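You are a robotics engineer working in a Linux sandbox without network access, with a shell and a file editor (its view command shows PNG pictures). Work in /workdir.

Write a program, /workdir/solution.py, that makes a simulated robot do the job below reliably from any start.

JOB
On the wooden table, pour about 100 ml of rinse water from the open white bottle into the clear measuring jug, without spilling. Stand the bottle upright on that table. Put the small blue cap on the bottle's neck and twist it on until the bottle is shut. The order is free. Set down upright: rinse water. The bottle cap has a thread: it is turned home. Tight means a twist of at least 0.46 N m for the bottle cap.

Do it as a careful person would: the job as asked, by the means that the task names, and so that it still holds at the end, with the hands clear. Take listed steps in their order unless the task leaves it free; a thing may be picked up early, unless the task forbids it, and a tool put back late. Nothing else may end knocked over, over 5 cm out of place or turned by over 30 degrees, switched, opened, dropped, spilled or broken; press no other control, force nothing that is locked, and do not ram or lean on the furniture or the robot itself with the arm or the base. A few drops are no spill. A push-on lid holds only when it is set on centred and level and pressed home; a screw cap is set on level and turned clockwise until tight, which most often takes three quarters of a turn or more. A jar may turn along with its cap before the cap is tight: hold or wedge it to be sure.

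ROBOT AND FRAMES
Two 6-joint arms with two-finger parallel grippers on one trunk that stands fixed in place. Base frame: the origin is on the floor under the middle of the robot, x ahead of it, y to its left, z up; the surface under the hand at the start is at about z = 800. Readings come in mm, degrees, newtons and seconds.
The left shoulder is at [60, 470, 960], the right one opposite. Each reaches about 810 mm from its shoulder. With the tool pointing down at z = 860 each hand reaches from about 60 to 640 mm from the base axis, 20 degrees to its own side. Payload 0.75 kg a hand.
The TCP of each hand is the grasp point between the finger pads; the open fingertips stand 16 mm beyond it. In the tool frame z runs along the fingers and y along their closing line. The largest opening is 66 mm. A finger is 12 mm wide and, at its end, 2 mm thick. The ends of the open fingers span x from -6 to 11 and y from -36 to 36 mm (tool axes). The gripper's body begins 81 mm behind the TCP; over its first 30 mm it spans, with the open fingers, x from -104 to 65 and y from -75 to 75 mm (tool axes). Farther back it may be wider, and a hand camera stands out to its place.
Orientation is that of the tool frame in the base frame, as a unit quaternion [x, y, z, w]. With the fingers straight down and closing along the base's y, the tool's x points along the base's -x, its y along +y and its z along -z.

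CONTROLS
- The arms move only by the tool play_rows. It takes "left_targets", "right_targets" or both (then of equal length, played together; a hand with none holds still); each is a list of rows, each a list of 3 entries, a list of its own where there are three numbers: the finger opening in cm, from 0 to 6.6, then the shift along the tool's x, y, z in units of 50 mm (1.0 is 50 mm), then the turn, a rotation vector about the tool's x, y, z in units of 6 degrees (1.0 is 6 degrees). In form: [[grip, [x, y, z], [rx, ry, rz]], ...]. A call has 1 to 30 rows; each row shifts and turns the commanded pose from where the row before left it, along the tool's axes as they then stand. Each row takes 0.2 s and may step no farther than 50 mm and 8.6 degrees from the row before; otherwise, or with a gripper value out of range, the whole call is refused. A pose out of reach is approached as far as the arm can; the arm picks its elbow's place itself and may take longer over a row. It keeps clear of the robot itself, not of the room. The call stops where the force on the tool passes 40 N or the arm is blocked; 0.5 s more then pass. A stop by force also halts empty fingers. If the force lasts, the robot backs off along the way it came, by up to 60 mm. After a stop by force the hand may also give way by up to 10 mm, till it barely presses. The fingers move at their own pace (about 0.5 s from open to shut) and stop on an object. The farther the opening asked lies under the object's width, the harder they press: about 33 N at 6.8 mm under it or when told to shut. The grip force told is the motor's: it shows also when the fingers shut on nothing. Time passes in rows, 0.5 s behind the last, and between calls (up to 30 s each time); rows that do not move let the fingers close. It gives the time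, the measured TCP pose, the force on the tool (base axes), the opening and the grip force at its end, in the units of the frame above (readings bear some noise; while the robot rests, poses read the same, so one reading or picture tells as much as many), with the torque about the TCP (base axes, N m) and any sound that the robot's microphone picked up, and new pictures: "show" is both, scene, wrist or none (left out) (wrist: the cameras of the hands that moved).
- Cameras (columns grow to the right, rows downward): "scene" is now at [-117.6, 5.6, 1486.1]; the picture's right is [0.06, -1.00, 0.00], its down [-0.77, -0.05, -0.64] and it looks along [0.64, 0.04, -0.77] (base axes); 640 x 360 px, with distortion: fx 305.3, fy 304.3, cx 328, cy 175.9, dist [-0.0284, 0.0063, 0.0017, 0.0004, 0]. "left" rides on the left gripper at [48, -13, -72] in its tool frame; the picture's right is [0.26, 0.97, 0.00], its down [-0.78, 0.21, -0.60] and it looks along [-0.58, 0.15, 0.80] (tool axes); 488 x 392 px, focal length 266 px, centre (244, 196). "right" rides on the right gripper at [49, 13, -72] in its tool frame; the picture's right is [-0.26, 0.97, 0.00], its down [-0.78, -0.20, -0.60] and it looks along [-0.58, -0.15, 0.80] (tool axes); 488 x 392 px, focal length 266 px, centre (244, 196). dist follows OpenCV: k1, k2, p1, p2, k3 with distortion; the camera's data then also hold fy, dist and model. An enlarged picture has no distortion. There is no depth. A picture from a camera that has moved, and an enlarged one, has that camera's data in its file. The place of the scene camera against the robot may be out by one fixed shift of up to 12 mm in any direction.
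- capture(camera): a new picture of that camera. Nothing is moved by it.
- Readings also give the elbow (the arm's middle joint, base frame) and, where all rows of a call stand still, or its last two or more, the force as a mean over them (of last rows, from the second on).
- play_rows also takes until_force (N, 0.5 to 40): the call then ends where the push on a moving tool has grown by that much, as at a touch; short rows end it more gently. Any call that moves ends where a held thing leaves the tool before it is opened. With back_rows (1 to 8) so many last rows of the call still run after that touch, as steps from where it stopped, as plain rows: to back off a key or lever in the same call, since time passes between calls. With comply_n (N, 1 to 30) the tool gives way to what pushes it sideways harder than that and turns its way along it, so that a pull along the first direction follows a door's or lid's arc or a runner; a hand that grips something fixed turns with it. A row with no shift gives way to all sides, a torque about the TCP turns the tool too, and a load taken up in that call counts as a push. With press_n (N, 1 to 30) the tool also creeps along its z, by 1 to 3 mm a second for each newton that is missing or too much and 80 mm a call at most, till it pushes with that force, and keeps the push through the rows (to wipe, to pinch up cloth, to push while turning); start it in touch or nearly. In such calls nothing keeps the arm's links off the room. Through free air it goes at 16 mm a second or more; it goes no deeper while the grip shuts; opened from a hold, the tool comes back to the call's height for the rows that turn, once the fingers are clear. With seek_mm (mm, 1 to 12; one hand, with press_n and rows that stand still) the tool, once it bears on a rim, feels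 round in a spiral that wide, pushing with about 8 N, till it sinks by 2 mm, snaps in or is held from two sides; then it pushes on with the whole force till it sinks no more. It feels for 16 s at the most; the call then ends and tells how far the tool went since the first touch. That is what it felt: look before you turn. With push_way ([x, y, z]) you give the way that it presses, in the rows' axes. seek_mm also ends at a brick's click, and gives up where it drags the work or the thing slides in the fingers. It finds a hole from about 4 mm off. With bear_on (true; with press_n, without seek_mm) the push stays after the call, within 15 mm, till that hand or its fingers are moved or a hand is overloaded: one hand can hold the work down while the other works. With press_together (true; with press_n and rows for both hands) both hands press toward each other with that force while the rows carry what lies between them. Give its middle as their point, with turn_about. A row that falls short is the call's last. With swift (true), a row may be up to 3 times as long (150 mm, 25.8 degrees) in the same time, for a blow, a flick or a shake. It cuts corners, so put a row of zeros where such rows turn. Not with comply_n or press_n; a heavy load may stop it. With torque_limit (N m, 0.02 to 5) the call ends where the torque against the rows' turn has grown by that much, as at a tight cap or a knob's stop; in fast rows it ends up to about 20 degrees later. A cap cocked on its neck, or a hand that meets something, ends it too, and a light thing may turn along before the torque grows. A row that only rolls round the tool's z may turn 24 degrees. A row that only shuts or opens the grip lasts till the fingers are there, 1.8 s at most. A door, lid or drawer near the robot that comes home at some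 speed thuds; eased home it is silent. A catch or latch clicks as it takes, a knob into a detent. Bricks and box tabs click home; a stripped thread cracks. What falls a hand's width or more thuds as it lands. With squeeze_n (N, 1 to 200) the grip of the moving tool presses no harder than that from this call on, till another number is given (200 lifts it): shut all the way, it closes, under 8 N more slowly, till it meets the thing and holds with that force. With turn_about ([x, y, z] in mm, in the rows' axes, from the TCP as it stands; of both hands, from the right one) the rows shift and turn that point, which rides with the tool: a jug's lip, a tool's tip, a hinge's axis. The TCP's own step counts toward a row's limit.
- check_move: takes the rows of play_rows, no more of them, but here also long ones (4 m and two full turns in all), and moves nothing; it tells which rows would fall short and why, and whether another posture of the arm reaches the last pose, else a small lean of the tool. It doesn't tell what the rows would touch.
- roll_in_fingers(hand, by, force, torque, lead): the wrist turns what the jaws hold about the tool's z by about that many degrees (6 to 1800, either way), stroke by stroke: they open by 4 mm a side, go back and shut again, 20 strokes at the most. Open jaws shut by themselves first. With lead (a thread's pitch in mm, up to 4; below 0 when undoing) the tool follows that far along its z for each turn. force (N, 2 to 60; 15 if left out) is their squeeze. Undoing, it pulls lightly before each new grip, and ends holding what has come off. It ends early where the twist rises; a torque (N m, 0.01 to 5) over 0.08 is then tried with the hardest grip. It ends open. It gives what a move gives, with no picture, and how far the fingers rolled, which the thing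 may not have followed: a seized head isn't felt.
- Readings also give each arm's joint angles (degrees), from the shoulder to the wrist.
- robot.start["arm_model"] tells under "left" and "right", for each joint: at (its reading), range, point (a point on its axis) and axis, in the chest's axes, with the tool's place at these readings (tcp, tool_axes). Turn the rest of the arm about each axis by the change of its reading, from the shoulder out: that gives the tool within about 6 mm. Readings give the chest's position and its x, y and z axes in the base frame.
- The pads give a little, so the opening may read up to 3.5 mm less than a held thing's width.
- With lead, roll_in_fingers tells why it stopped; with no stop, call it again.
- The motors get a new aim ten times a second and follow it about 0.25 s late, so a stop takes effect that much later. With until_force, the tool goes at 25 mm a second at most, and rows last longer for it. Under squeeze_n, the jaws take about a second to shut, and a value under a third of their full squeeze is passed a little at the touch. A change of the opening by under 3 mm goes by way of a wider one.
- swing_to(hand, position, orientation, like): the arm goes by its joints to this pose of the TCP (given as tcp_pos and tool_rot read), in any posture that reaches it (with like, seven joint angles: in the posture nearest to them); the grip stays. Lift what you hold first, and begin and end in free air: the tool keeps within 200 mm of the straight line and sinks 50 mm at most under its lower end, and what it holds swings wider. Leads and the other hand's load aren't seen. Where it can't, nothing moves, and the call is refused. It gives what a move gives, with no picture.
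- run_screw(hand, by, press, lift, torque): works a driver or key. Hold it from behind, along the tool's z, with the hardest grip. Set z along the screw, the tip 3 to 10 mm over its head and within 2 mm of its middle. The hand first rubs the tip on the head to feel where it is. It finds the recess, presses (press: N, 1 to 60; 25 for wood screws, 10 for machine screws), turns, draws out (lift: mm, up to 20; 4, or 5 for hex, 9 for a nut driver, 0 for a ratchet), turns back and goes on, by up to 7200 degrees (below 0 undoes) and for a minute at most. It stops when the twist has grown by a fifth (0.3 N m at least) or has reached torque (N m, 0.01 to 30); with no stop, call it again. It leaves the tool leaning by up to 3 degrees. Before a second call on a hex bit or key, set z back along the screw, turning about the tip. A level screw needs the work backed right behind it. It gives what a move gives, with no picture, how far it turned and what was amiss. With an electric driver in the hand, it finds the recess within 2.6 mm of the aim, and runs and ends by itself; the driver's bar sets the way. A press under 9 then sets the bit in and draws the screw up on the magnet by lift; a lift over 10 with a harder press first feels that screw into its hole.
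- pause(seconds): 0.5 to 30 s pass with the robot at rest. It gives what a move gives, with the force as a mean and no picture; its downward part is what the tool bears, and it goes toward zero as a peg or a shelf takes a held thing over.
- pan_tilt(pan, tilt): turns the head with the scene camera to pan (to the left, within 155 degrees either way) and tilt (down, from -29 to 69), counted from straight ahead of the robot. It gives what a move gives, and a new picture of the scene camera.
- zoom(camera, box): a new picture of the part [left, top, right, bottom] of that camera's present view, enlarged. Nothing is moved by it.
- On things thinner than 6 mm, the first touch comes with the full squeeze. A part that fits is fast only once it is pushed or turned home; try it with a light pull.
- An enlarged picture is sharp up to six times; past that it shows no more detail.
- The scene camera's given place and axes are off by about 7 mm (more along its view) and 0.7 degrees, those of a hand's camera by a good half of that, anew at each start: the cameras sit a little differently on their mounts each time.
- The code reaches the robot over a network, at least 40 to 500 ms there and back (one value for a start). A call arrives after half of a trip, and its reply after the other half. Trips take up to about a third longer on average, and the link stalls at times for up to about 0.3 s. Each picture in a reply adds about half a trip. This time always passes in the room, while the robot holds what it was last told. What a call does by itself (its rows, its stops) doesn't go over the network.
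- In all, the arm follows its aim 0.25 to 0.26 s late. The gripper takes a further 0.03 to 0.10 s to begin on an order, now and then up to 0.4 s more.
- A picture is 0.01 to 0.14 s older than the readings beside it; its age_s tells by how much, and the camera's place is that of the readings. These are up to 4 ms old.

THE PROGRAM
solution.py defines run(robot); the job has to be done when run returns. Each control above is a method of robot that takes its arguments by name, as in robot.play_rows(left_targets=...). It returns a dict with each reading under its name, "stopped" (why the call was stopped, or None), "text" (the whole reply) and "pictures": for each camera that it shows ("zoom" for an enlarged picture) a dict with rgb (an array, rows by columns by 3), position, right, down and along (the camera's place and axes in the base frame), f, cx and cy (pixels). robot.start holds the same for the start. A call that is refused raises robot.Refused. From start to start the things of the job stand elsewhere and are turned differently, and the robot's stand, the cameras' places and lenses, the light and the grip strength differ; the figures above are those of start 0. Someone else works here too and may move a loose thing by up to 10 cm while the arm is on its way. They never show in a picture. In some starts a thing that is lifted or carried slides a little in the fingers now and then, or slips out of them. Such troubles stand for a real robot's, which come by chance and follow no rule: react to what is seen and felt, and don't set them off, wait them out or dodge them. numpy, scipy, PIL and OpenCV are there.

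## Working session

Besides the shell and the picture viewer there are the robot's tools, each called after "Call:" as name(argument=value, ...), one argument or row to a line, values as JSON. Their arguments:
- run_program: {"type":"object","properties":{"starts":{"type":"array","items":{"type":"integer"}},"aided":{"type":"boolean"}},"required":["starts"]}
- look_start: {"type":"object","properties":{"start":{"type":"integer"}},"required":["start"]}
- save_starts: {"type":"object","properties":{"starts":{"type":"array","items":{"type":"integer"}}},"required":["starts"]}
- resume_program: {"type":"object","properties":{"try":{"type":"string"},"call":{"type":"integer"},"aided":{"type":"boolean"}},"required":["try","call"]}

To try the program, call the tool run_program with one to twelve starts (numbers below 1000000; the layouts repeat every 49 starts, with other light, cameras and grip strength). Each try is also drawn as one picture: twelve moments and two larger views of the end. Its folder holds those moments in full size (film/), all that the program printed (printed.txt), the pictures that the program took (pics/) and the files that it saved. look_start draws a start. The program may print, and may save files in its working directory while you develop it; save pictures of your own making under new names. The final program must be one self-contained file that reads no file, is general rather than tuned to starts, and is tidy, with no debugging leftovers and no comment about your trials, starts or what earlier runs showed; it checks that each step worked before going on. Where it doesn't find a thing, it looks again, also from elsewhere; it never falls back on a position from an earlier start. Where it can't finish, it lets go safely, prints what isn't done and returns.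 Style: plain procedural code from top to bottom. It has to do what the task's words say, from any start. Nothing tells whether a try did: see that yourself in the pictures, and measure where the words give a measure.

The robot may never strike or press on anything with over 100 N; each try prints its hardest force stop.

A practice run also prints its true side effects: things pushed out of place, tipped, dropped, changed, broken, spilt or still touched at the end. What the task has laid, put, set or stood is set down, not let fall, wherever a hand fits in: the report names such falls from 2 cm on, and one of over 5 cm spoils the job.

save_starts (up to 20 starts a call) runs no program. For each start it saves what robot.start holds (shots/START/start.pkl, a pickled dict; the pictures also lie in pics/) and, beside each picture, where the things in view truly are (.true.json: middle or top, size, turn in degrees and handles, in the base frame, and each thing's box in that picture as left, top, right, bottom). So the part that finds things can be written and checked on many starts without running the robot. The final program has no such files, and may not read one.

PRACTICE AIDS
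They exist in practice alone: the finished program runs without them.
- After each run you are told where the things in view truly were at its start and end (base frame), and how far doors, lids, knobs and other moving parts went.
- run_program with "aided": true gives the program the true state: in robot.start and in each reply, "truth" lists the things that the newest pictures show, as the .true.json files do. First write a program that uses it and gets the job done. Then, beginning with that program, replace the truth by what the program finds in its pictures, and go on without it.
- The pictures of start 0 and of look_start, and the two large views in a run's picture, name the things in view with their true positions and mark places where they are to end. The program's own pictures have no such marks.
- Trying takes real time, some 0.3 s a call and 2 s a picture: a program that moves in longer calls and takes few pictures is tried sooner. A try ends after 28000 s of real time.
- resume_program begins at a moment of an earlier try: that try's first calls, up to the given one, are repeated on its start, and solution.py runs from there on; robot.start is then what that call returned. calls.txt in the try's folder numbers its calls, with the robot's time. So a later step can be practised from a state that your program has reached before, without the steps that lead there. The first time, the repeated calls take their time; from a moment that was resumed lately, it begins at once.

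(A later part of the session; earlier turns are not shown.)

```bash
cd /workdir/dev; cat p3_shapes.py p4_room.py p5_calib.py
```

```text
# ---------------------------------------------------------------- the things in pictures

BOTTLE_HEIGHT, CAP_HEIGHT = 188.0, 16.0
# Shapes of the bottle have their origin in the middle of its mouth, that of the cap in its open side.
NECK = circles([(16, 0), (16, -14.4)])
RING = circles([(17.87 + np.cos(a), -16.7 + np.sin(a)) for a in np.radians([-90, -45, 0, 45, 90])], 72)
BAND = circles([(36, -76), (36, -91)], 72)
CAP = circles([(18.6, 0), (19, 0.4), (19, 14.5), (18.8, 15.25), (18.25, 15.8), (17.5, 16)], 72)
CAP_TOP = circles([(18.8, 15.1)], 72)
JUG_FOOT = circles([(40, 1)], 72)
JUG_FLOOR, ML_PER_MM = 4.5, 7.35
GOOD_FIT = 0.6
MAP_CELL = 2.0
MAP = np.stack(np.meshgrid(np.arange(150, 1270, MAP_CELL), np.arange(-480, 740, MAP_CELL), [TABLE],
                           indexing="ij"), -1)[:, :, 0]


def facing(view, points, origin, axes):
    """How squarely the wall of a round body faces the camera at points of it, from -1 to 1."""
    return np.sum(unit(points * [1, 1, 0]) * unit((view.position - origin) @ axes - points), 1)


def cap_edges(view, origin, axes):
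    return [(*outline(view, CAP, origin, axes), view.blue, 0.12)]


def held_cap_edges(view, origin, axes):
    """The outline, and the near edge of the top, which tells how the cap leans."""
    points, normals = outline(view, CAP_TOP, origin, axes, 60)
    near = points[:, :2] @ unit(((view.position - origin) @ axes)[:2]) > 10
    return cap_edges(view, origin, axes) + [(points[near], normals[near], view.blue, 0.03)]


def ring_edges(view, origin, axes, hidden_by=()):
    """Edges of the blue ring on the neck, without those behind the neck or behind other convex bodies."""
    points, normals = outline(view, RING, origin, axes)
    pixels = project(view, origin + points @ axes.T)
    seen = ~np.any([covered(view, pixels, body) for body in (origin + NECK @ axes.T, *hidden_by)], 0)
    return [(points[seen], normals[seen], view.blue, 0.12)]


def held_ring_edges(view, origin, axes):
    """The arc of the ring that shows between the fingers. Only true blue counts, or the white rim would pass for it."""
    points, normals = outline(view, RING, origin, axes)
    near = facing(view, points, origin, axes) > 0.4
    return [(points[near], normals[near], np.maximum(view.blue, 0), 0.08)]


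def bottle_edges(view, origin, axes):
    """The ring, and the upper and lower edges of the label's blue band."""
    edges = ring_edges(view, origin, axes)
    for circle, outward in ((BAND[:72], -1), (BAND[72:], 1)):
        points, normals = outline(view, circle, origin, axes)
        near = facing(view, points, origin, axes) > 0.15
        edges.append((points[near], normals[near] * outward, view.blue, 0.12))
    return edges


def water_edges(image, view, origin, axes):
    """The near edge of the water's foot and the far edge of its surface; the axes stretch a unit depth."""
    points, normals = outline(view, circles([(47.9, 0), (47.9 + 0.077 * axes[2, 2], 1)], 72), origin, axes, 120)
    near_or_far = np.abs(unit(points[:, :2]) @ unit((view.position - origin)[:2])) > 0.35
    return [(points[near_or_far], normals[near_or_far], image, 0.04)]


def fit_water(view, place):
    """Match the outline of the bluish water in the jug. Returns the share that shows, the jug's place and the ml."""
    size = int(7 * view.focal[0] / np.linalg.norm(view.position - place)) | 1
    blue = cv2.morphologyEx(view.blue, cv2.MORPH_CLOSE, np.ones((size, size)))
    # Glare on the surface and the faint foot of the jug itself have edges too, which would mislead the coarse search.
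    plain = np.clip(blue - float(np.percentile(blue, 20)), 0.06, 0.125)
    pose = [*place[:2], TABLE + JUG_FLOOR, 10]
    for image, reaches in ((plain, (10, 5)), (blue, (4, 2.5))):
        pose, share = fit_outline(view, partial(water_edges, image), pose, [30, 30, 0.05, 20], reaches,
                                  lambda depth: np.diag([1, 1, *depth]))
    return share, np.r_[pose[:2], TABLE], (pose[3] - 0.9) * ML_PER_MM


def fit_jug_foot(view, place):
    """Match the thin dark ring in the jug's foot. Returns the share of it that shows, and the jug's place."""
    shade = np.log(view.soft[..., 1] + 5)
    dark = np.clip(cv2.GaussianBlur(shade, (0, 0), 2) - shade, 0, 0.03)
    for steps in (np.arange(-14, 14.1, 0.5), np.arange(-0.5, 0.51, 0.1)):
        places = place + np.stack(np.meshgrid(steps, steps, [0]), -1).reshape(-1, 3)
        pixels = project(view, places[:, None] + JUG_FOOT)
        values = sample(dark, pixels) * in_picture(view, pixels)
        place = places[values.sum(1).argmax()]
    inside, on, outside = sample(dark, project(view, place + JUG_FOOT * np.array([0.93, 1, 1.07])[:, None, None]))
    return np.mean(on - np.maximum(inside, outside) > 0.006), place


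def fit_thing(view, thing, place, wet):
    """How well a thing that stands near a place agrees with a view, from 0 to 1, and where it stands."""
    if thing == "jug":
        share, found, _ = fit_water(view, place) if wet else (0, place, 0)
        return (share, found) if share >= GOOD_FIT else fit_jug_foot(view, place)
    edges_of, height = {"bottle": (bottle_edges, BOTTLE_HEIGHT), "cap": (cap_edges, 0)}[thing]
    pose, share = fit_outline(view, edges_of, [*place[:2], TABLE + height, 0, 0], [30, 30, 0.05, 0.05, 0.05],
                              (10, 5, 4))
    return share, np.r_[pose[:2], TABLE]


def overhead(view, image):
    """An image of a view laid out on the table, and where it has that in sight."""
    pixels = project(view, MAP)
    return sample(image, pixels), in_picture(view, pixels, 2)


def jug_guesses(view):
    """Middles of the discs on the table that are a little bluer than the wood round them."""
    blue, seen = overhead(view, view.blue)
    score = np.zeros(blue.shape)
    for way in circles([(1 / MAP_CELL, 0)], 24)[:, :2]:
        (inner, _), (outer, in_sight) = ([np.roll(layer, -np.round(way * radius).astype(int), (0, 1))
                                          for layer in (blue, seen)] for radius in (43, 55))
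        score += np.clip(inner - outer, -0.03, 0.03) * in_sight * seen / 24
    peaks = (score > 0.012) & (score == cv2.dilate(score, np.ones((25, 25))))
    return MAP[peaks][np.argsort(-score[peaks])]


def blue_guesses(view, thing):
    """Places at which the strongly blue blobs of a view would put the cap or the bottle."""
    _, _, stats, middles = cv2.connectedComponentsWithStats((view.blue > 0.2).astype(np.uint8))
    height, back, size = {"cap": (10, 0, 34), "bottle": (104, 26, 27)}[thing]
    places = on_plane(view, middles[1:] + 0.5, TABLE + height)
    away = places - view.position
    sizes = np.sqrt(stats[1:, cv2.CC_STAT_AREA]) * (away @ view.axes[:, 2]) / view.focal[0]
    places = places + unit(away * [1, 1, 0]) * back - Z * height
    return [places[k] for k in np.argsort(np.abs(sizes - size)) if 0.4 < sizes[k] / size < 1.7]


# ---------------------------------------------------------------- room to move

# Balls (x, y, z, radius) that wrap the gripper, in the tool frame; a finger's y counts from its pad.
FINGER_BALLS = np.array([[2, 1, 9, 8], [2, 5, -12, 11], [0, 11, -38, 17], [0, 17, -64, 24]], float)
HAND_BALLS = np.array([[0, -49, -102, 31], [0, 0, -102, 31], [0, 49, -102, 31], [42, 0, -88, 28],
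                       [-45, 0, -105, 30], [-76, 0, -110, 35], [0, 0, -150, 42], [0, 0, -200, 45]], float)
CARRIED_BOTTLE = circles([(36, -188), (36, -150), (36, -110), (36, -64), (16, -24), (16, 0)], 10)
# Upright cylinders (radius, height) that wrap each thing, the jug whichever way its handle points.
WRAPS = {"jug": [(99, 134), (82, 145)], "bottle": [(37, 140), (20, 196)], "cap": [(20, 25)]}
# What a hand has to stay clear of on its way: all that stands on the table, the trunk and the mast of the head.
ROOF = [(800, 0, 620, TABLE + BOTTLE_HEIGHT + 12), (60, 0, 300, 980), (-170, 0, 180, 1600)]
PARKED = np.array([0.0, -12, 80, 0, 100, 0])
WIDE_OPEN = 66.0


def other(hand):
    return HANDS[hand == "left"]


def distance(a, b):
    return np.linalg.norm(a[:2] - b[:2])


def arm_balls(hand, q, width=WIDE_OPEN):
    tcp, axes, elbow, wrist = chain(hand, q)
    finger = FINGER_BALLS + [0, width / 2, 0, 0]
    tool = np.vstack([finger, finger * [1, -1, 1, 1], HAND_BALLS])
    links = [np.r_[wrist + (elbow - wrist) * t, 42] for t in (0.2, 0.4, 0.6, 0.8, 1)]
    upper_arm = turn(Z * SIDE[hand] * q[0]) @ turn(Y * q[1])[:, 2] * UPPER_ARM[2]
    links += [np.r_[SHOULDER[hand] + upper_arm * t, 40] for t in (0.25, 0.5, 0.75, 1)]
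    return np.vstack([np.c_[tcp + tool[:, :3] @ axes.T, tool[:, 3]], links])


def other_balls(job, hand):
    return arm_balls(other(hand), joints(job, other(hand)))


def carried_balls(hand, q, mouth):
    """Points on a bottle that is held from the side, its mouth at a given place in the tool frame."""
    tcp, axes = forward(hand, q)
    return np.c_[tcp + (mouth + CARRIED_BOTTLE @ from_side(0)) @ axes.T, np.ones(len(CARRIED_BOTTLE))]


def posts_but(places, left_out):
    """Upright cylinders (x, y, radius, top) round all things but one."""
    return [(*place[:2], radius, TABLE + height)
            for thing, place in places.items() if thing != left_out for radius, height in WRAPS[thing]]


def gap_to_posts(balls, posts):
    gap = np.inf
    for x, y, radius, top in posts:
        beside, above = np.hypot(balls[:, 0] - x, balls[:, 1] - y) - radius, balls[:, 2] - top
        outside = np.hypot(np.maximum(beside, 0), np.maximum(above, 0)) + np.minimum(np.maximum(beside, above), 0)
        gap = min(gap, (outside - balls[:, 3]).min())
    return gap


def gap_between(balls, others):
    return (np.linalg.norm(balls[:, None, :3] - others[None, :, :3], axis=2) - balls[:, 3:] - others[:, 3]).min()


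def gap_to_sides(balls):
    """There may be walls close beside the robot, so the arms stay within its width."""
    return (600 - np.abs(balls[:, 1]) - balls[:, 3]).min()


def coarse_path(hand, poses):
    return line_path(hand, posture(hand, *poses[0]), poses[1:], 70, 18)


def ease(job, hand, poses, posts, mouth=None, beside=None):
    """How easy a move through poses is: 0 at a tight gap, a joint limit, full stretch or a straight wrist, 1 at best.

    `mouth` is that of a held bottle; `beside` wraps the other arm, which counts as parked if it is left out.
    """
    path = coarse_path(hand, poses)
    if path is None or path[0] is None:
        return -1.0
    path = np.array(path)
    read = path - job.arms[hand].offsets
    scores = [1.0, (min((read - JOINT_RANGE[:, 0]).min(), (JOINT_RANGE[:, 1] - read).min()) - 5) / 20,
              (path[:, 4].min() - 14) / 25, (path[:, 2].min() - 30) / 25]
    if min(scores) > 0:
        balls = np.vstack([arm_balls(hand, q, WIDE_OPEN if mouth is None else 32) for q in path])
        beside = arm_balls(other(hand), PARKED) if beside is None else beside
        scores += [(gap_to_posts(balls, posts) - 8) / 12, (gap_between(balls, beside) - 15) / 30,
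                   gap_to_sides(balls) / 20]
        if mouth is not None:
            scores.append((gap_to_posts(np.vstack([carried_balls(hand, q, mouth) for q in path]), posts) - 4) / 12)
    return min(scores)


def on_table(job, place, margin):
    return cv2.pointPolygonTest(job.table[:, :2].astype(np.float32), (float(place[0]), float(place[1])), True) > margin


def glide(job, hand, poses, mm=25.0, degrees=6.0, **options):
    """Move in straight lines through tool poses, by so many mm and degrees a row. Returns whether it was stopped."""
    path = line_path(hand, joints(job, hand), poses, mm, degrees)
    if path is None:
        raise GiveUp(f"the {hand} arm could not reach where it had to go")
    return follow(job, hand, path, **options) is not None


def travel(job, hand, goal):
    """Swing by the joints to a posture, staying above everything that stands on the table."""
    start, lifted = joints(job, hand), np.array([0, -18.0, 0, 0, 0, 0])
    routes = [[], [(start + goal) / 2 + lifted], [start + lifted, goal + lifted], [PARKED],
              [start + lifted, PARKED, goal + lifted]]
    paths = []
    for route in routes:
        path = [start]
        for q in route + [goal]:
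            path += joint_path(hand, path[-1], q)[1:]
        balls = np.vstack([arm_balls(hand, q) for q in path[2:-2] + [goal]])
        room = min(gap_to_posts(balls, ROOF), gap_between(balls, other_balls(job, hand)) - 20, gap_to_sides(balls) + 10)
        paths.append((min(room, 10) - len(route), path))
        if room > 10:
            break
    log('  travel', hand, goal.round(), [round(p[0]) for p in paths])
    follow(job, hand, max(paths, key=lambda pair: pair[0])[1])


def park(job, hands=HANDS):
    for hand in hands:
        if np.abs(joints(job, hand) - PARKED).max() > 10:
            travel(job, hand, PARKED)


# ---------------------------------------------------------------- mapping the table and calibrating on its grain

# All joints but the last, which is turned so that the camera faces the table.
SURVEY_POSTURES = [[17, 18, 45, 0, 100], [16, 28, 42, 65, 78], [15, -19, 116, 89, 42], [40, -15, 105, 0, 85],
                   [65, -11, 108, -85, 36], [66, 28, 38, -76, 84], [62, 16, 46, 4, 96]]
SCENE_SPREAD = [0.5, 0.5, 0.5, 7, 7, 7]
ARM_SPREAD = [3.0] * 6 + [0.3] * 3 + [4.0] * 3


def wood_in(image, likely):
    """Where an overhead image has the colour that most of its `likely` part has."""
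    green = image[..., 1]
    hue = np.diff(np.log(image + 3), axis=2)
    likely = likely & (green > 0.6 * np.percentile(green[likely], 90))
    return np.all(np.abs(hue - np.median(hue[likely], 0)) < [0.12, 0.2], 2) & (green > 0.45 * np.median(green[likely]))


def grain_of(image, wood):
    shade, weight = np.log(image[..., 1] + 5), wood.astype(np.float32)
    fine, broad = (cv2.GaussianBlur(shade * weight, (0, 0), size) / (cv2.GaussianBlur(weight, (0, 0), size) + 1e-4)
                   for size in (1, 7))
    return np.clip((fine - broad) * weight, -0.12, 0.12)


def table_tiles(job):
    """Enlarged pictures of the scene camera that cover the table."""
    lens = lens_of(job, "scene")
    pixels = np.clip(project(lens, job.table), 0, lens.size)
    low, extent = pixels.min(0), np.ptp(pixels, axis=0)
    size = lens.size / 3
    counts = np.ceil(extent / size / 0.94).astype(int)
    for step in np.ndindex(*counts):
        corner = np.clip(low + (extent - size) * step / np.maximum(counts - 1, 1), 0, lens.size - size)
        yield look_box(job, "scene", np.r_[corner, corner + size])


def map_table(job):
    """Find the table's outline with the scene camera. Returns the grain of its wood, and where that is seen."""
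    job.now = job.robot.pan_tilt(pan=3, tilt=47)
    picture = job.now["pictures"]["scene"]
    job.scene_pose = np.array(picture["position"], float), picture_axes(picture)
    view = make_view(picture, *job.scene_pose)
    image, seen = overhead(view, view.soft)
    ahead = np.all(np.abs(MAP[..., :2] - [650, 100]) < 250, 2)
    wood = cv2.morphologyEx((wood_in(image, ahead) & seen).astype(np.uint8), cv2.MORPH_OPEN, np.ones((11, 11)))
    contours = cv2.findContours(wood, cv2.RETR_EXTERNAL, cv2.CHAIN_APPROX_SIMPLE)[0]
    if not contours:
        raise GiveUp("the table was not found")
    hull = cv2.convexHull(max(contours, key=cv2.contourArea))
    job.table = MAP[hull[:, 0, 1], hull[:, 0, 0]]
    for view in table_tiles(job):
        tile, seen = overhead(view, view.soft)
        image[seen] = tile[seen]
    wood = wood_in(image, ahead) & (cv2.fillConvexPoly(np.zeros_like(wood), hull, 1) > 0)
    return grain_of(image, wood), wood


def peak_shift(before, peak, after):
    return (before - after) / (2 * min(before + after - 2 * peak, -1e-9))


def match_grain(table_grain, grain, wood, search):
    """Pairs of map points at which patches of a view's grain appear and at which they belong."""
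    half, pairs = 22, []
    for i in range(half, wood.shape[0] - half, 18):
        for j in range(half, wood.shape[1] - half, 18):
            if wood[i - half:i + half, j - half:j + half].mean() > 0.93:
                top, left = max(0, i - half - search), max(0, j - half - search)
                fit = cv2.matchTemplate(table_grain[top:i + half + search, left:j + half + search],
                                        grain[i - half:i + half, j - half:j + half], cv2.TM_CCOEFF_NORMED)
                a, b = np.unravel_index(fit.argmax(), fit.shape)
                if fit[a, b] > 0.45 and 0 < a < fit.shape[0] - 1 and 0 < b < fit.shape[1] - 1:
                    shift = [peak_shift(*fit[a - 1:a + 2, b]), peak_shift(*fit[a, b - 1:b + 2]), 0]
                    pairs.append((MAP[i, j], MAP[top + a + half, left + b + half] + MAP_CELL * np.array(shift)))
    return np.array(pairs).reshape(-1, 2, 3)


def register(view, table_grain, table_wood):
    """Points of the table's map and the pixels at which a hand camera's view shows them, or None."""
    def moved(x):
        return placed(view, view.position + x[3:], view.axes @ turn(x[:3]))

    for search, tolerance in ((60, 6), (20, 3), (6, 1.5), (4, 1)):
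        image, seen = overhead(view, view.soft)
        seen &= np.sum((MAP - view.position) ** 2, 2) < 9 * view.focal[0] * (view.position[2] - TABLE)
        if np.sum(seen & table_wood) < 5000:
            return None
        wood = seen & wood_in(image, seen & table_wood)
        pairs = match_grain(table_grain, grain_of(image, wood), wood, search)
        if len(pairs) < 8:
            return None
        pixels, points = project(view, pairs[:, 0]), pairs[:, 1]
        agree = cv2.findHomography(points[:, :2], pixels, cv2.RANSAC, tolerance)[1][:, 0] > 0
        pixels, points = pixels[agree], points[agree]
        view = moved(least_squares(lambda x: np.r_[(project(moved(x), points) - pixels).ravel(), x[:3] / 20, x[3:] / 100],
                                   np.zeros(6), x_scale=[1, 1, 1, 8, 8, 8]).x)
    if len(points) < 25:
        return None
    some = np.linspace(0, len(points) - 1, 25).astype(int)
    return points[some], pixels[some]


def on_true_table(job, points):
    """Where points of the map, which was drawn before the scene camera was calibrated, truly are."""
    position, axes = camera_pose(job, "scene")
    return along_rays(position, (points - job.scene_pose[0]) @ job.scene_pose[1] @ axes.T, TABLE)


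def fit_calibration(job, mounts, sightings, start, rounds):
    """Fit the joints' offsets and the cameras' mounts to what was seen. Returns the fit and its miss in pixels."""
    spread = np.r_[SCENE_SPREAD, ARM_SPREAD, ARM_SPREAD]

    def misses(x):
        values = x * spread
        job.scene_error = values[:6]
        for hand, part in zip(HANDS, values[6:].reshape(2, 12)):
            arm = job.arms[hand]
            arm.offsets, arm.eye_axes, arm.eye = part[:6], turn(part[6:9]) @ mounts[hand][1], mounts[hand][0] + part[9:]
        found = [x]
        for hand, q, tcp, points, pixels in sightings:
            arm = job.arms[hand]
            tcp, axes = true_pose(hand, q, tcp, arm.offsets)
            lens = placed(job.lenses[hand], tcp + axes @ arm.eye, axes @ arm.eye_axes)
            found.append((project(lens, on_true_table(job, points)) - pixels).ravel())
        return np.concatenate(found)

    x = least_squares(misses, start, loss="soft_l1", f_scale=2, max_nfev=rounds).x
    return x, np.median(np.abs(misses(x)[len(x):]))


def near_table(job):
    """The middle of the table's near half."""
    return np.r_[job.table[:, 0].min() + 380, (job.table[:, 1].min() + job.table[:, 1].max()) / 2, TABLE]


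def survey_posture(job, hand, first_joints, target):
    """The given joint angles, with the hand turned so that it stays high and its camera faces a point."""
    def merit(q):
        tcp, axes = forward(hand, q)
        aimed = unit(target - tcp - axes @ job.arms[hand].eye) @ axes @ job.arms[hand].eye_axes[:, 2]
        return aimed + min(gap_to_posts(arm_balls(hand, q), ROOF) - 65, 0) / 50

    return max((np.r_[first_joints, roll] for roll in np.arange(-155.0, 156, 10)), key=merit)


def calibrate(job):
    """Find the errors of the joints' readings and of the cameras' places from views of the table's grain."""
    table_grain, table_wood = map_table(job)
    mounts = {hand: (job.arms[hand].eye, job.arms[hand].eye_axes) for hand in HANDS}
    sightings, fit = [], np.zeros(30)
    for hand in HANDS:
        for count, first_joints in enumerate(SURVEY_POSTURES, 1):
            travel(job, hand, survey_posture(job, hand, first_joints, near_table(job)))
            play(job, hand, [], rest=2)
            match = register(look(job, hand), table_grain, table_wood)
            if match is not None:
                sightings.append((hand, read_joints(job.now, hand), read_pose(job.now, hand)[0], *match))
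                if count in (1, 3):
                    fit, _ = fit_calibration(job, mounts, sightings, fit, 4)
        travel(job, hand, PARKED)
        if sum(sighting[0] == hand for sighting in sightings) < 3:
            raise GiveUp(f"the {hand} arm could not be calibrated")
    fit, miss = fit_calibration(job, mounts, sightings, fit, 15)
    log('calibrated', round(miss, 2), job.scene_error.round(2), *[job.arms[hand].offsets.round(2) for hand in HANDS])
    if miss > 1.5:
        raise GiveUp("the arms could not be calibrated")
    job.table = on_true_table(job, job.table)
```

```bash
cd /workdir/dev; cat p6_find.py p7_plan.py
```

```text
# ---------------------------------------------------------------- finding the things

# The height and the radius of the ball that a close look at each thing takes in.
CLOSE_LOOKS = {"bottle": (135, 75), "jug": (5, 65), "cap": (8, 40)}
MOVED = 17.0


def confirm(job, camera, thing, place):
    """Take a close look for a thing at a place, and note where exactly it stands if it is there.

    Less of it has to show if that is just where it last stood.
    """
    height, radius = CLOSE_LOOKS[thing]
    lens = lens_of(job, camera)
    if not in_picture(lens, project(lens, place + Z * height), 15):
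        return False
    view = look_at(job, camera, place + Z * height, radius)
    share, found = fit_thing(view, thing, place, bool(job.shots))
    keep('confirm', thing, camera, view, place, found, share)
    log('  confirm', thing, camera, round(share, 2), found.round(1))
    if share >= GOOD_FIT:
        job.places[thing] = found
    return share >= GOOD_FIT or share > 0.4 and thing in job.places and distance(found, job.places[thing]) < 2.5


def search(job, camera, thing, view):
    guesses = jug_guesses(view) if thing == "jug" else blue_guesses(view, thing)
    guesses = [place for place in guesses if on_table(job, place, 5)][:6]
    fits = sorted((fit_thing(view, thing, place, bool(job.shots)) for place in guesses), key=lambda fit: -fit[0])
    return any(confirm(job, camera, thing, place) for share, place in fits if share > 0.4)


def lookouts(job, hand, target):
    """High postures, clear of the other arm, in which a hand's camera sees a point over its fingers."""
    postures = []
    for reach, slope in ((450, 50), (550, 38), (600, 52), (700, 29), (750, 42)):
        for yaw in heading(target - SHOULDER[hand]) + np.array([0, 40, -40, 20, -20, 60, -60]):
            axes = from_side(yaw, slope - 14)
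            tcp = target - from_side(yaw, slope)[:, 2] * reach - axes @ job.arms[hand].eye
            if ease(job, hand, [(tcp, axes)], ROOF, beside=other_balls(job, hand)) > 0.3:
                postures.append(posture(hand, tcp, axes))
    return postures


def locate(job, thing):
    """Without moving, look for a thing where it last stood and then all over the table. Returns whether it shows."""
    last = job.places.get(thing)
    return (last is not None and any(confirm(job, camera, thing, last) for camera in ("scene", *HANDS))
            or any(search(job, "scene", thing, view) for view in table_tiles(job)))


def look_around(job, target, sees):
    """Turn the hands' cameras to a point from one side after another until sees(camera) holds, which is returned."""
    for hand in HANDS:
        for q in lookouts(job, hand, target)[:5]:
            travel(job, hand, q)
            if sees(hand):
                park(job, [hand])
                return True
        park(job, [hand])
    return False


def find(job, *things):
    """Get the empty hands out of the way, and find where things stand."""
    park(job)
    for thing in things:
        if not (locate(job, thing) or look_around(job, job.places.get(thing, near_table(job)),
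                                                  lambda hand: search(job, hand, thing, look(job, hand)))):
            raise GiveUp(f"the {thing} was not found standing on the table")


def has_moved(job, thing):
    """Whether a thing shows at another place than where it last stood."""
    before = job.places[thing]
    return locate(job, thing) and distance(job.places[thing], before) > MOVED


def sight(job, hand, thing, guess, depth_spread):
    """The bottle's mouth or the cap's open side, as a hand's camera shows it near a guess; None if it is not there."""
    edges_of, middle = {"bottle": (ring_edges, -12), "cap": (cap_edges, 8)}[thing]
    view = look_at(job, hand, guess + Z * middle, 42)
    pose, share = fit_outline(view, edges_of, [*guess, 0, 0], [20, 20, depth_spread, 0.1, 0.1], (9, 4, 1.5, 0.7))
    log('  sight', thing, hand, round(share, 2), pose[:3].round(1), (pose[:3] - guess).round(1))
    keep('sight', thing, hand, view, guess, pose, share)
    return pose[:3] if share > 0.5 and np.linalg.norm(pose[:3] - guess) < 15 else None


def clear_view(lens, jug, balls):
    """How well a camera sees the water in the jug past balls: 0 where they begin to hide it, 1 at best."""
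    ray, rays = jug - lens.position, balls[:, :3] - lens.position
    reach, reaches = np.linalg.norm(ray), np.linalg.norm(rays, axis=1)
    apart = np.arccos(np.clip(unit(rays) @ unit(ray), -1, 1)) - np.arcsin(np.minimum(balls[:, 3] / reaches, 1))
    pixels_per_mm = 6 * lens.focal[0] / reach * distance(jug, lens.position) / reach
    return min((apart.min() * reach - 45) / 40, pixels_per_mm / 1.3, 2 * in_picture(lens, project(lens, jug), 45) - 1)


def watchers(job, free):
    """The cameras that could watch the jug, each with the posture of the free arm and the parts of it in the way."""
    parked, arm = arm_balls(free, PARKED), job.arms[free]
    options = [SimpleNamespace(camera="scene", q=PARKED, balls=parked, in_way=parked, lens=lens_of(job, "scene"))]
    for q in lookouts(job, free, job.places["jug"]):
        balls, (tcp, axes) = arm_balls(free, q), forward(free, q)
        options.append(SimpleNamespace(camera=free, q=q, balls=balls, in_way=balls[:2 * len(FINGER_BALLS)],
                                       lens=placed(job.lenses[free], tcp + axes @ arm.eye, axes @ arm.eye_axes)))
    return options


# ---------------------------------------------------------------- planning grips, carries and the pour

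# Heights of the TCP over the table, for a hand that comes from the side and for one that points down.
NECK_GRIP, SHOULDER_GRIP, OVER_MOUTH, HIGH = 171.0, 145.0, 216.0, 325.0
CAP_GRIP, OVER_NECK = 19.5, 250.0
CARRY_LIFT = 22.0
# The axes of a bottle that is held from the side, and where its mouth is in a fresh grip, in the tool frame.
HELD_AXES = from_side(0).T
HELD_MOUTH = X * (BOTTLE_HEIGHT - NECK_GRIP)
# The mouth's distance from the jug's axis, its height and the bottle's tilt, on the way to the pour.
POUR_WAY = UPRIGHT, HALFWAY, WAITING, STEEPEST = ((160, BOTTLE_HEIGHT + CARRY_LIFT, 0), (115, 246, 45), (22, 242, 72),
                                                  (20, 238, 88))
CAN_LIFT = 0.45
# A place that both hands reach with ease.
MIDWAY = np.array([420.0, 40, TABLE])


def side_approach(place, yaw, height=NECK_GRIP):
    """Tool poses that come down on a standing bottle: high over it, just over it and round it."""
    axes = from_side(yaw)
    return [(place + Z * HIGH - toward(yaw) * 40, axes), (place + Z * OVER_MOUTH, axes), (place + Z * height, axes)]


def top_approach(hand, place, yaw, lean):
    """Tool poses that come down on the cap, the tool leaning away from the arm's shoulder."""
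    outward = toward(heading(place - SHOULDER[hand]))
    axes = turn(np.cross(outward, Z) * lean) @ from_above(yaw)
    return [(place + Z * OVER_NECK - outward * 80, axes), (place + Z * 65, axes),
            (place + Z * (CAP_GRIP + lean / 15), axes)]


def carry_pose(place, yaw, lift, mouth=HELD_MOUTH):
    """The tool pose that holds the bottle upright, so far above a place."""
    axes = from_side(yaw)
    return place + Z * (BOTTLE_HEIGHT + lift) - axes @ mouth, axes


def pour_poses(jug, plan, steps, mouth=HELD_MOUTH):
    """Tool poses that tilt the bottle toward the jug. The fingers stay level, or it would pivot between them."""
    way, poses = toward(plan.yaw + 90 * plan.sense), []
    for back, height, tilt in steps:
        axes = turn(np.cross(Z, way) * tilt) @ from_side(plan.yaw)
        poses.append((jug + Z * height - way * back - axes @ mouth, axes))
    return poses


def strength(hand, tcp, axes):
    """How easily the shoulder bears the bottle in a pose, from 0 to 1."""
    wrist, middle = tcp - axes[:, 2] * WRIST_TO_TCP, tcp - axes[:, 0] * 103
    return min((1240 - distance(wrist, SHOULDER[hand]) - distance(middle, SHOULDER[hand])) / 130, 1.0)


def by_ease(options):
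    return sorted((option for option in options if option.ease > 0), key=lambda option: -option.ease)


def easiest(options):
    return next(iter(by_ease(options)), SimpleNamespace(ease=0.0))


def yaws_for(hand, place):
    return heading(place - SHOULDER[hand]) + np.arange(-90, 91, 10)


def side_grips(job, hand, place, height=NECK_GRIP):
    """The side grips that a hand can take of the bottle at a place, the easiest first."""
    posts = posts_but(job.places, "bottle")
    return by_ease(SimpleNamespace(ease=ease(job, hand, side_approach(place, yaw, height), posts), place=place, yaw=yaw)
                   for yaw in yaws_for(hand, place))


def is_free(job, thing, place):
    """Whether a thing can be set down at a place."""
    return on_table(job, place, 65) and all(distance(place, taken) > WRAPS[thing][0][0] + WRAPS[name][0][0] + 20
                                            for name, taken in job.places.items() if name != thing)


def free_places(job, thing, near):
    nearest = max(job.table[:, 0].min() + 75, 260)
    grid = (np.array([x, y, TABLE]) for x in np.arange(nearest, 640, 40) for y in range(-200, 400, 40))
    return sorted((place for place in grid if is_free(job, thing, place)), key=lambda place: distance(place, near))


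def best_watcher(job, hand, poses, options):
    """(clearness, camera, posture of the free arm) for watching the jug while a hand waits between two shots."""
    swept = np.vstack([arm_balls(hand, q, 32) for q in coarse_path(hand, poses)])
    waiting = posture(hand, *poses[2])
    hiding = np.vstack([arm_balls(hand, waiting, 32), carried_balls(hand, waiting, HELD_MOUTH)])
    return max(((min(clear_view(option.lens, job.places["jug"], np.vstack([hiding, option.in_way])),
                     (gap_between(option.balls, swept) - 30) / 20), option.camera, option.q)
                for option in options if option.camera == "scene" or gap_between(option.balls, swept) > 30),
               key=lambda choice: choice[0])


def pours(job, hand):
    """The ways in which a hand can pour, each with the place at which the bottle is still upright."""
    jug, posts, plans = job.places["jug"], posts_but(job.places, "bottle"), []
    cameras = watchers(job, other(hand))
    for yaw in yaws_for(hand, jug):
        for sense in (1, -1):
            plan = SimpleNamespace(place=jug - toward(yaw + 90 * sense) * UPRIGHT[0], yaw=yaw, sense=sense)
            poses = pour_poses(jug, plan, POUR_WAY)
            score = min(ease(job, hand, side_approach(plan.place, yaw), posts), ease(job, hand, poses, posts, HELD_MOUTH))
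            if score > 0 and is_free(job, "bottle", plan.place):
                clearness, plan.watcher, plan.watching = best_watcher(job, hand, poses, cameras)
                weakest = min(strength(hand, *pose) for pose in poses)
                plan.ease = min(score / 0.3, 0.7 + 0.3 * score, weakest / 0.7) * np.clip(0.6 + clearness / 2, 0.3, 1)
                log('    way', hand, round(yaw), sense, round(score, 2), 'clear', round(clearness, 2), plan.watcher, 'weakest', round(weakest, 2))
                plans.append(plan)
    return by_ease(plans)


def best_carry(job, hand, grips, ends):
    """The easiest carry from one of some grips to one of some ends, even if the bottle should trail on the table."""
    best, posts = easiest([]), posts_but(job.places, "bottle")
    carries = []
    for grip in grips:
        lifted = strength(hand, *carry_pose(grip.place, grip.yaw, 0)) > CAN_LIFT
        carries += [SimpleNamespace(ease=min(grip.ease, 1 if lifted else 0.5) ** 0.5 * end.ease
                                    * (1 - abs(grip.yaw - end.yaw) / 600), hand=hand, grip=grip, end=end) for end in ends]
    for plan in by_ease(carries)[:150]:
        if plan.ease <= best.ease:
            break
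        poses = [carry_pose(stop.place, stop.yaw, 0) for stop in (plan.grip, plan.end)]
        plan.ease *= min(ease(job, hand, poses, posts, HELD_MOUTH) / 0.5, 1)
        best = easiest([best, plan])
    return best


def plan_move(job, grips, merit):
    """The easiest carry, from the hands' given grips, to a free place that has merit for what comes next."""
    best = easiest([])
    for place in free_places(job, "bottle", job.places["bottle"]):
        ends = {hand: side_grips(job, hand, place) for hand in grips if grips[hand]}
        for hand in ends:
            for end in ends[hand]:
                end.ease = min(end.ease, strength(hand, *carry_pose(place, end.yaw, 0)) / CAN_LIFT - 0.5)
        if easiest(end for hand in ends for end in ends[hand]).ease > best.ease:
            value = merit(place)
            for hand in ends:
                for end in ends[hand]:
                    end.ease = min(end.ease, value)
                best = easiest([best, best_carry(job, hand, grips[hand], by_ease(ends[hand]))])
        if best.ease > 0.65:
            break
    return best


def cap_grips(job, hand, places, lean=0, beside=None):
    """The grips that a hand can take of the cap from above, the easiest first."""
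    cap, posts = places["cap"], posts_but(places, "cap")
    yaws = heading(cap - SHOULDER[hand]) + (np.arange(150, -151, -50) if lean == 0 else np.zeros(1))
    return by_ease(SimpleNamespace(ease=ease(job, hand, top_approach(hand, cap, yaw, lean), posts, beside=beside),
                                   hand=hand, yaw=yaw, lean=lean) for yaw in yaws)


def plan_capping(job, place):
    """The easiest pair of grips, one of the bottle at a place and one of the cap, for shutting the bottle."""
    plans = []
    for capper in HANDS:
        holder, reach = other(capper), min((505 - distance(place, SHOULDER[capper])) / 30, 1)
        for hold in side_grips(job, holder, place, SHOULDER_GRIP)[:2] if reach > 0 else []:
            holding = arm_balls(holder, posture(holder, *side_approach(place, hold.yaw, SHOULDER_GRIP)[-1]))
            grips = cap_grips(job, capper, {**job.places, "bottle": place}, beside=holding)
            # A wrist that is turned back before the grip makes the cap's way through the air short.
            grip = max(grips, key=lambda grip: (min(grip.ease, 0.4), grip.yaw), default=easiest([]))
            plans.append(SimpleNamespace(ease=min(reach, 1.5 * hold.ease, 4 * grip.ease), hold=hold, grip=grip))
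    return easiest(plans)
```

```bash
cd /workdir/dev; cat p8_pour.py
```

```text
# ---------------------------------------------------------------- handling the bottle

def rise_clear(job, hand):
    """Open the hand, and lift it above everything on the table."""
    job.arms[hand].mouth = job.arms[hand].cap = None
    set_grip(job, hand, WIDE_OPEN)
    tcp, axes = tool_pose(job, hand)
    if axes[2, 2] < -0.8:
        clear = tcp + Z * 40
        high = np.r_[tcp[:2], max(TABLE + OVER_NECK, clear[2])] - toward(heading(tcp - SHOULDER[hand])) * 80
    else:
        clear = np.r_[tcp[:2], max(TABLE + OVER_MOUTH, tcp[2])]
        high = np.r_[tcp[:2], TABLE + HIGH] - toward(heading(axes[:, 2])) * 40
    glide(job, hand, [(clear, axes)], mm=12, free=False)
    glide(job, hand, [(high, axes)])


def reach_round_bottle(job, hand, yaw, height):
    """Come down on the bottle, watching it, until the fingers are round it at a height. False if things have moved."""
    arm, axes = job.arms[hand], from_side(yaw)
    travel(job, hand, posture(hand, *side_approach(job.places["bottle"], yaw)[0]))
    if has_moved(job, "jug") or has_moved(job, "cap"):
        return False
    mouth = sight(job, hand, "bottle", np.r_[job.places["bottle"][:2], arm.table + BOTTLE_HEIGHT], 0.5)
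    if mouth is None:
        return False
    for level, within in ((OVER_MOUTH, 3.0), (NECK_GRIP, 1.5)):
        goal = mouth + Z * (level - BOTTLE_HEIGHT)
        glide(job, hand, [(goal, axes)], mm=15)
        settle(job, hand, goal, axes, within)
        mouth = sight(job, hand, "bottle", mouth, 2.0)
        if mouth is None:
            rise_clear(job, hand)
            return False
    job.places["bottle"], arm.table = np.r_[mouth[:2], TABLE], mouth[2] - BOTTLE_HEIGHT
    for level in (NECK_GRIP + height) / 2, height:
        settle(job, hand, mouth + Z * (level - BOTTLE_HEIGHT), axes, 1.2, tries=5)
    return True


def slide_in_fingers(job, hand):
    """Note where the bottle now sits in the hand. Returns how far it has slid down."""
    arm = job.arms[hand]
    tcp, axes = tool_pose(job, hand)
    guess = arm.mouth * X
    view = look_at(job, hand, tcp + axes @ (guess - X * 18), 42)
    view = placed(view, HELD_AXES.T @ (arm.eye - guess), HELD_AXES.T @ arm.eye_axes)
    pose, share = best_fit(view, held_ring_edges, [[0, 0, -slide, 0, 0] for slide in (0, 14)], [0.5, 1.5, 10, 0.5, 0.5],
                           (12, 4, 1.5, 0.7))
    keep('held', hand, view, pose, share)
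    if share > 0.4:
        arm.mouth = guess + HELD_AXES @ pose[:3]
    else:
        wait(job, 0.5)
        if opening(job, hand) < 29:
            # The fingers are on the very rim.
            arm.mouth = -3 * X
    log('  in hand', hand, round(share, 2), pose.round(1), 'slide', round(HELD_MOUTH[0] - arm.mouth[0], 1), 'opening', opening(job, hand), job.now['clock'])
    return HELD_MOUTH[0] - arm.mouth[0]


def held_at(job, hand, yaw, lift):
    """The tool pose that holds the bottle upright, so far above its place on the table."""
    arm = job.arms[hand]
    return carry_pose(np.r_[job.places["bottle"][:2], arm.table], yaw, lift, arm.mouth)


def set_down(job, hand):
    """Lower the bottle, upright, until the table bears it, and let go."""
    yaw = heading(tool_pose(job, hand)[1][:, 2])
    if tool_pose(job, hand)[0][2] > held_at(job, hand, yaw, 12)[0][2]:
        glide(job, hand, [held_at(job, hand, yaw, 9)], mm=8)
        settle(job, hand, *held_at(job, hand, yaw, 8), 3.0, tries=3)
    for depth in (6, 11, 16, 21):
        stopped = glide(job, hand, [held_at(job, hand, yaw, -depth)], mm=4, free=False)
        above = tool_pose(job, hand)[0][2] - held_at(job, hand, yaw, 0)[0][2]
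        log('  down', depth, round(above, 1))
        if stopped or above + depth > 8 and above < 4:
            break
    rise_clear(job, hand)


def carry_on(job, plan):
    """Carry the held bottle low over the table, in stages. False if it has slid and was set down again.

    Where the arm is too far stretched to lift the bottle, it trails lightly on the table.
    """
    hand, start = plan.hand, job.places["bottle"]
    stages = int(distance(start, plan.end.place) / 100) + 1
    for stage in range(stages + 1):
        job.places["bottle"] = start + (plan.end.place - start) * stage / stages
        tcp, axes = held_at(job, hand, plan.grip.yaw + (plan.end.yaw - plan.grip.yaw) * stage / stages, CARRY_LIFT)
        lifted = strength(hand, tcp, axes) > CAN_LIFT
        for attempt in range(3):
            glide(job, hand, [(tcp, axes)], mm=15 if stage and not attempt else 8, degrees=5, free=lifted)
            log('  carried', stage, lifted, (tool_pose(job, hand)[0] - tcp).round(1))
            if slide_in_fingers(job, hand) > 8:
                job.places["bottle"] = np.r_[tool_pose(job, hand)[0][:2], TABLE]
                set_down(job, hand)
                return False
            if not lifted or tool_pose(job, hand)[0][2] > tcp[2] - 6:
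                break
    return True


def carry(job, plan):
    """Pick the bottle up by its neck and carry it as planned. False if it is not held at the end."""
    hand = plan.hand
    if not reach_round_bottle(job, hand, plan.grip.yaw, NECK_GRIP):
        return False
    set_grip(job, hand, 0)
    log('gripped', hand, opening(job, hand), job.now[hand + '_grasp_force'], job.now['clock'])
    if 28.5 < opening(job, hand) < 32.5:
        job.arms[hand].mouth = HELD_MOUTH
        if abs(slide_in_fingers(job, hand)) <= 3 and not has_moved(job, "jug"):
            return carry_on(job, plan)
    rise_clear(job, hand)
    return False


def improve_place(job, merit):
    """Move the bottle if its place has little merit, from 0 to 1, and there is a better one. Returns whether it tried."""
    start = job.places["bottle"]
    present = merit(start)
    if present > 0.3:
        return False
    grips = {hand: side_grips(job, hand, start) for hand in HANDS}
    plan = plan_move(job, grips, merit)
    if max(plan.ease, present) <= 0:
        plan = plan_move(job, grips, lambda place: (distance(start, MIDWAY) - distance(place, MIDWAY) - 30) / 150)
    log('move', present, plan)
    if max(plan.ease, present) <= 0:
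        raise GiveUp("no hand can bring the bottle to where it is needed")
    if plan.ease > present and carry(job, plan):
        set_down(job, plan.hand)
    return plan.ease > present


# ---------------------------------------------------------------- pouring

WANTED_ML = 100.0
# The bottle sags differently in each grip, so a new grip starts at a tilt at which no grip gives too much.
FIRST_TILT, SAFE_TILT = 81.5, 82.6
SHOT_SECONDS, MOST_SHOTS = 3.0, 24
# The bottle gives so much for each further degree of tilt, and so much more whenever it is tilted again.
ML_PER_DEGREE, ML_PER_SHOT = 14.5, 7.0


def measure_shot(job, camera):
    """Note what the jug holds after the last shot, once the water is still. False if the camera does not show it."""
    readings = []
    for count in range(6):
        wait(job, 1.5)
        jug = job.places["jug"]
        view = look_at(job, camera, jug + Z * 10, 65)
        share, _, ml = fit_water(view, jug)
        log('  level', camera, _.round(1), round(ml, 1), round(share, 2), job.now['clock'])
        keep('level', camera, view, jug, _, share, ml)
        if share > 0.5:
            readings.append(max(ml, 0))
        elif fit_jug_foot(view, jug)[0] > 0.7:
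            readings.append(0)
        if len(readings) > 1 and abs(readings[-1] - readings[-2]) < 3 or count == 2 and not readings:
            break
    if readings:
        job.shots[-1].ml = np.mean(readings[-2:])
    log('SHOT', job.shots)
    return bool(readings)


def enough_poured(job):
    return bool(job.shots) and (job.shots[-1].ml or 0) > 0.94 * WANTED_ML


def next_tilt(shots):
    """The tilt for the next shot, from what the last ones left in the jug."""
    if not shots:
        return FIRST_TILT
    last = shots[-1]
    if last.cut_short:
        return last.tilt
    was_dry = len(shots) > 1 and last.ml < shots[-2].ml + 3
    more = (WANTED_ML - last.ml - ML_PER_SHOT) / ML_PER_DEGREE
    return min(last.tilt + np.clip(more, 0.7 if was_dry else 0.1, 3.8), STEEPEST[2])


def tilt_of(job, hand):
    return np.degrees(np.arccos(tool_pose(job, hand)[1][2, 0]))


def pour_shot(job, hand, sense, tilt):
    """Roll the bottle to a tilt for a moment, or only until the fingers feel it slide."""
    width = opening(job, hand)
    roll(job, hand, sense * (tilt_of(job, hand) - tilt), 2.0)
    end = job.now["clock"] + SHOT_SECONDS
    while job.now["clock"] < end and opening(job, hand) > width - 0.6:
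        log('    at', round(tilt_of(job, hand), 2), opening(job, hand), job.now['clock'])
        if tilt_of(job, hand) < tilt - 0.25:
            roll(job, hand, sense * (tilt_of(job, hand) - tilt) * 0.6)
        else:
            wait(job, 0.5)
    log('  tilted', round(tilt, 2), round(tilt_of(job, hand), 2), (tool_pose(job, hand)[0] - job.places['jug']).round(1), width, opening(job, hand), job.now['clock'])
    job.shots.append(SimpleNamespace(tilt=tilt_of(job, hand), cut_short=job.now["clock"] < end, ml=None))
    roll(job, hand, sense * (tilt_of(job, hand) - WAITING[2]), 4.0)


def swing_bottle(job, hand, poses):
    """Move the held bottle through poses. The strain of a stretched arm may read as a push: it then goes on slowly."""
    for pose in poses:
        if all(glide(job, hand, [pose], mm=mm, degrees=4) for mm in (11, 6, 3, 3, 3, 3)):
            raise GiveUp(f"the {hand} arm was blocked")
        log('  swung', (tool_pose(job, hand)[0] - pose[0]).round(1), job.now[hand + '_contact_force'])


def draw_back(job, hand, plan, halfway):
    """Bring the tilted bottle back from the jug to its place, upright.

    The shoulder of a stretched arm cannot lift it. There the wrist alone swivels it closer first.
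    """
    tcp, axes = tool_pose(job, hand)
    wrist, upright = tcp - axes[:, 2] * WRIST_TO_TCP, held_at(job, hand, plan.yaw, CARRY_LIFT)
    turns = [turn(Z * -plan.sense * 33 * t) @ axes @ turn(Z * plan.sense * 27 * t) for t in eased(9)]
    swivel = [(wrist + turned[:, 2] * WRIST_TO_TCP, turned) for turned in turns]
    log('  draw back', round(strength(hand, tcp, axes), 2), ease(job, hand, swivel[4:] + [upright], posts_but(job.places, "bottle"), job.arms[hand].mouth, other_balls(job, hand)))
    if strength(hand, tcp, axes) < 0.9 and ease(job, hand, swivel[4:] + [upright], posts_but(job.places, "bottle"),
                                                job.arms[hand].mouth, other_balls(job, hand)) > 0:
        follow(job, hand, [joints(job, hand)] + [posture(hand, *pose) for pose in swivel])
    else:
        swing_bottle(job, hand, [halfway])
    swing_bottle(job, hand, [upright])


def pour_shots(job, hand, plan, attempt):
    """Pour shot by shot until the jug holds enough, or until the grip or the jug has shifted."""
    jug, arm = job.places["jug"], job.arms[hand]

    def ready(most_slide, jug_must_show):
        return (slide_in_fingers(job, hand) < most_slide + attempt / 4 and (locate(job, "jug") or not jug_must_show)
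                and distance(job.places["jug"], jug) < MOVED)

    travel(job, other(hand), plan.watching)
    if not ready(3.0, False):
        return
    halfway, waiting = pour_poses(np.r_[jug[:2], arm.table], plan, [HALFWAY, WAITING], arm.mouth)
    swing_bottle(job, hand, [halfway, waiting])
    settle(job, hand, *waiting, 7.0, tries=3)
    steepest = SAFE_TILT
    while not enough_poured(job) and len(job.shots) < MOST_SHOTS and ready(4.2, attempt % 2 == 0):
        pour_shot(job, hand, plan.sense, min(next_tilt(job.shots), steepest))
        steepest = STEEPEST[2]
        if not measure_shot(job, plan.watcher):
            break
    draw_back(job, hand, plan, halfway)


def pour_water(job):
    """Pour the water and stand the bottle down again, if possible where it can be capped."""
    for attempt in range(20):
        find(job, "bottle", "jug")
        if job.shots and job.shots[-1].ml is None and not (
                measure_shot(job, "scene") or look_around(job, job.places["jug"], lambda hand: measure_shot(job, hand))):
            raise GiveUp("the water in the jug could not be measured")
        if enough_poured(job):
            return
        ways = {hand: pours(job, hand) for hand in HANDS}
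        best = easiest(ways["left"] + ways["right"])
        if best.ease <= 0 or len(job.shots) >= MOST_SHOTS:
            break

        def plan_from(place):
            return easiest(best_carry(job, hand, side_grips(job, hand, place), ways[hand]) for hand in HANDS if ways[hand])

        if not improve_place(job, lambda place: plan_from(place).ease / best.ease):
            plan = plan_from(job.places["bottle"])
            log('pour plan', plan, job.now['clock'])
            if carry(job, plan):
                pour_shots(job, plan.hand, plan.end, attempt)
                park(job, [other(plan.hand)])
                if enough_poured(job):
                    return stand_for_capping(job, plan.hand, plan.end)
                stand_clear_of_jug(job, plan.hand, plan.end)
    raise GiveUp("the water could not be poured into the jug")


def stand_clear_of_jug(job, hand, held):
    """Set the held bottle down where it is, or farther from the jug if that has been moved close to it."""
    jug, start = job.places["jug"], SimpleNamespace(place=held.place, yaw=held.yaw)
    end = SimpleNamespace(place=held.place + unit(held.place - jug) * max(UPRIGHT[0] - distance(held.place, jug), 0),
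                          yaw=held.yaw)
    if distance(start.place, end.place) < MOVED or not on_table(job, end.place, 45):
        slide_in_fingers(job, hand)
        set_down(job, hand)
    elif carry_on(job, SimpleNamespace(hand=hand, grip=start, end=end)):
        set_down(job, hand)


def stand_for_capping(job, hand, held):
    """Set the held bottle down, at a place that suits the capping if the hand can reach one."""
    grip = SimpleNamespace(ease=1.0, place=held.place, yaw=held.yaw)
    plan = plan_move(job, {hand: [grip]}, lambda place: plan_capping(job, place).ease)
    log('stand', plan)
    if carry_on(job, plan if plan.ease > 0 else SimpleNamespace(hand=hand, grip=grip, end=grip)):
        set_down(job, hand)
```

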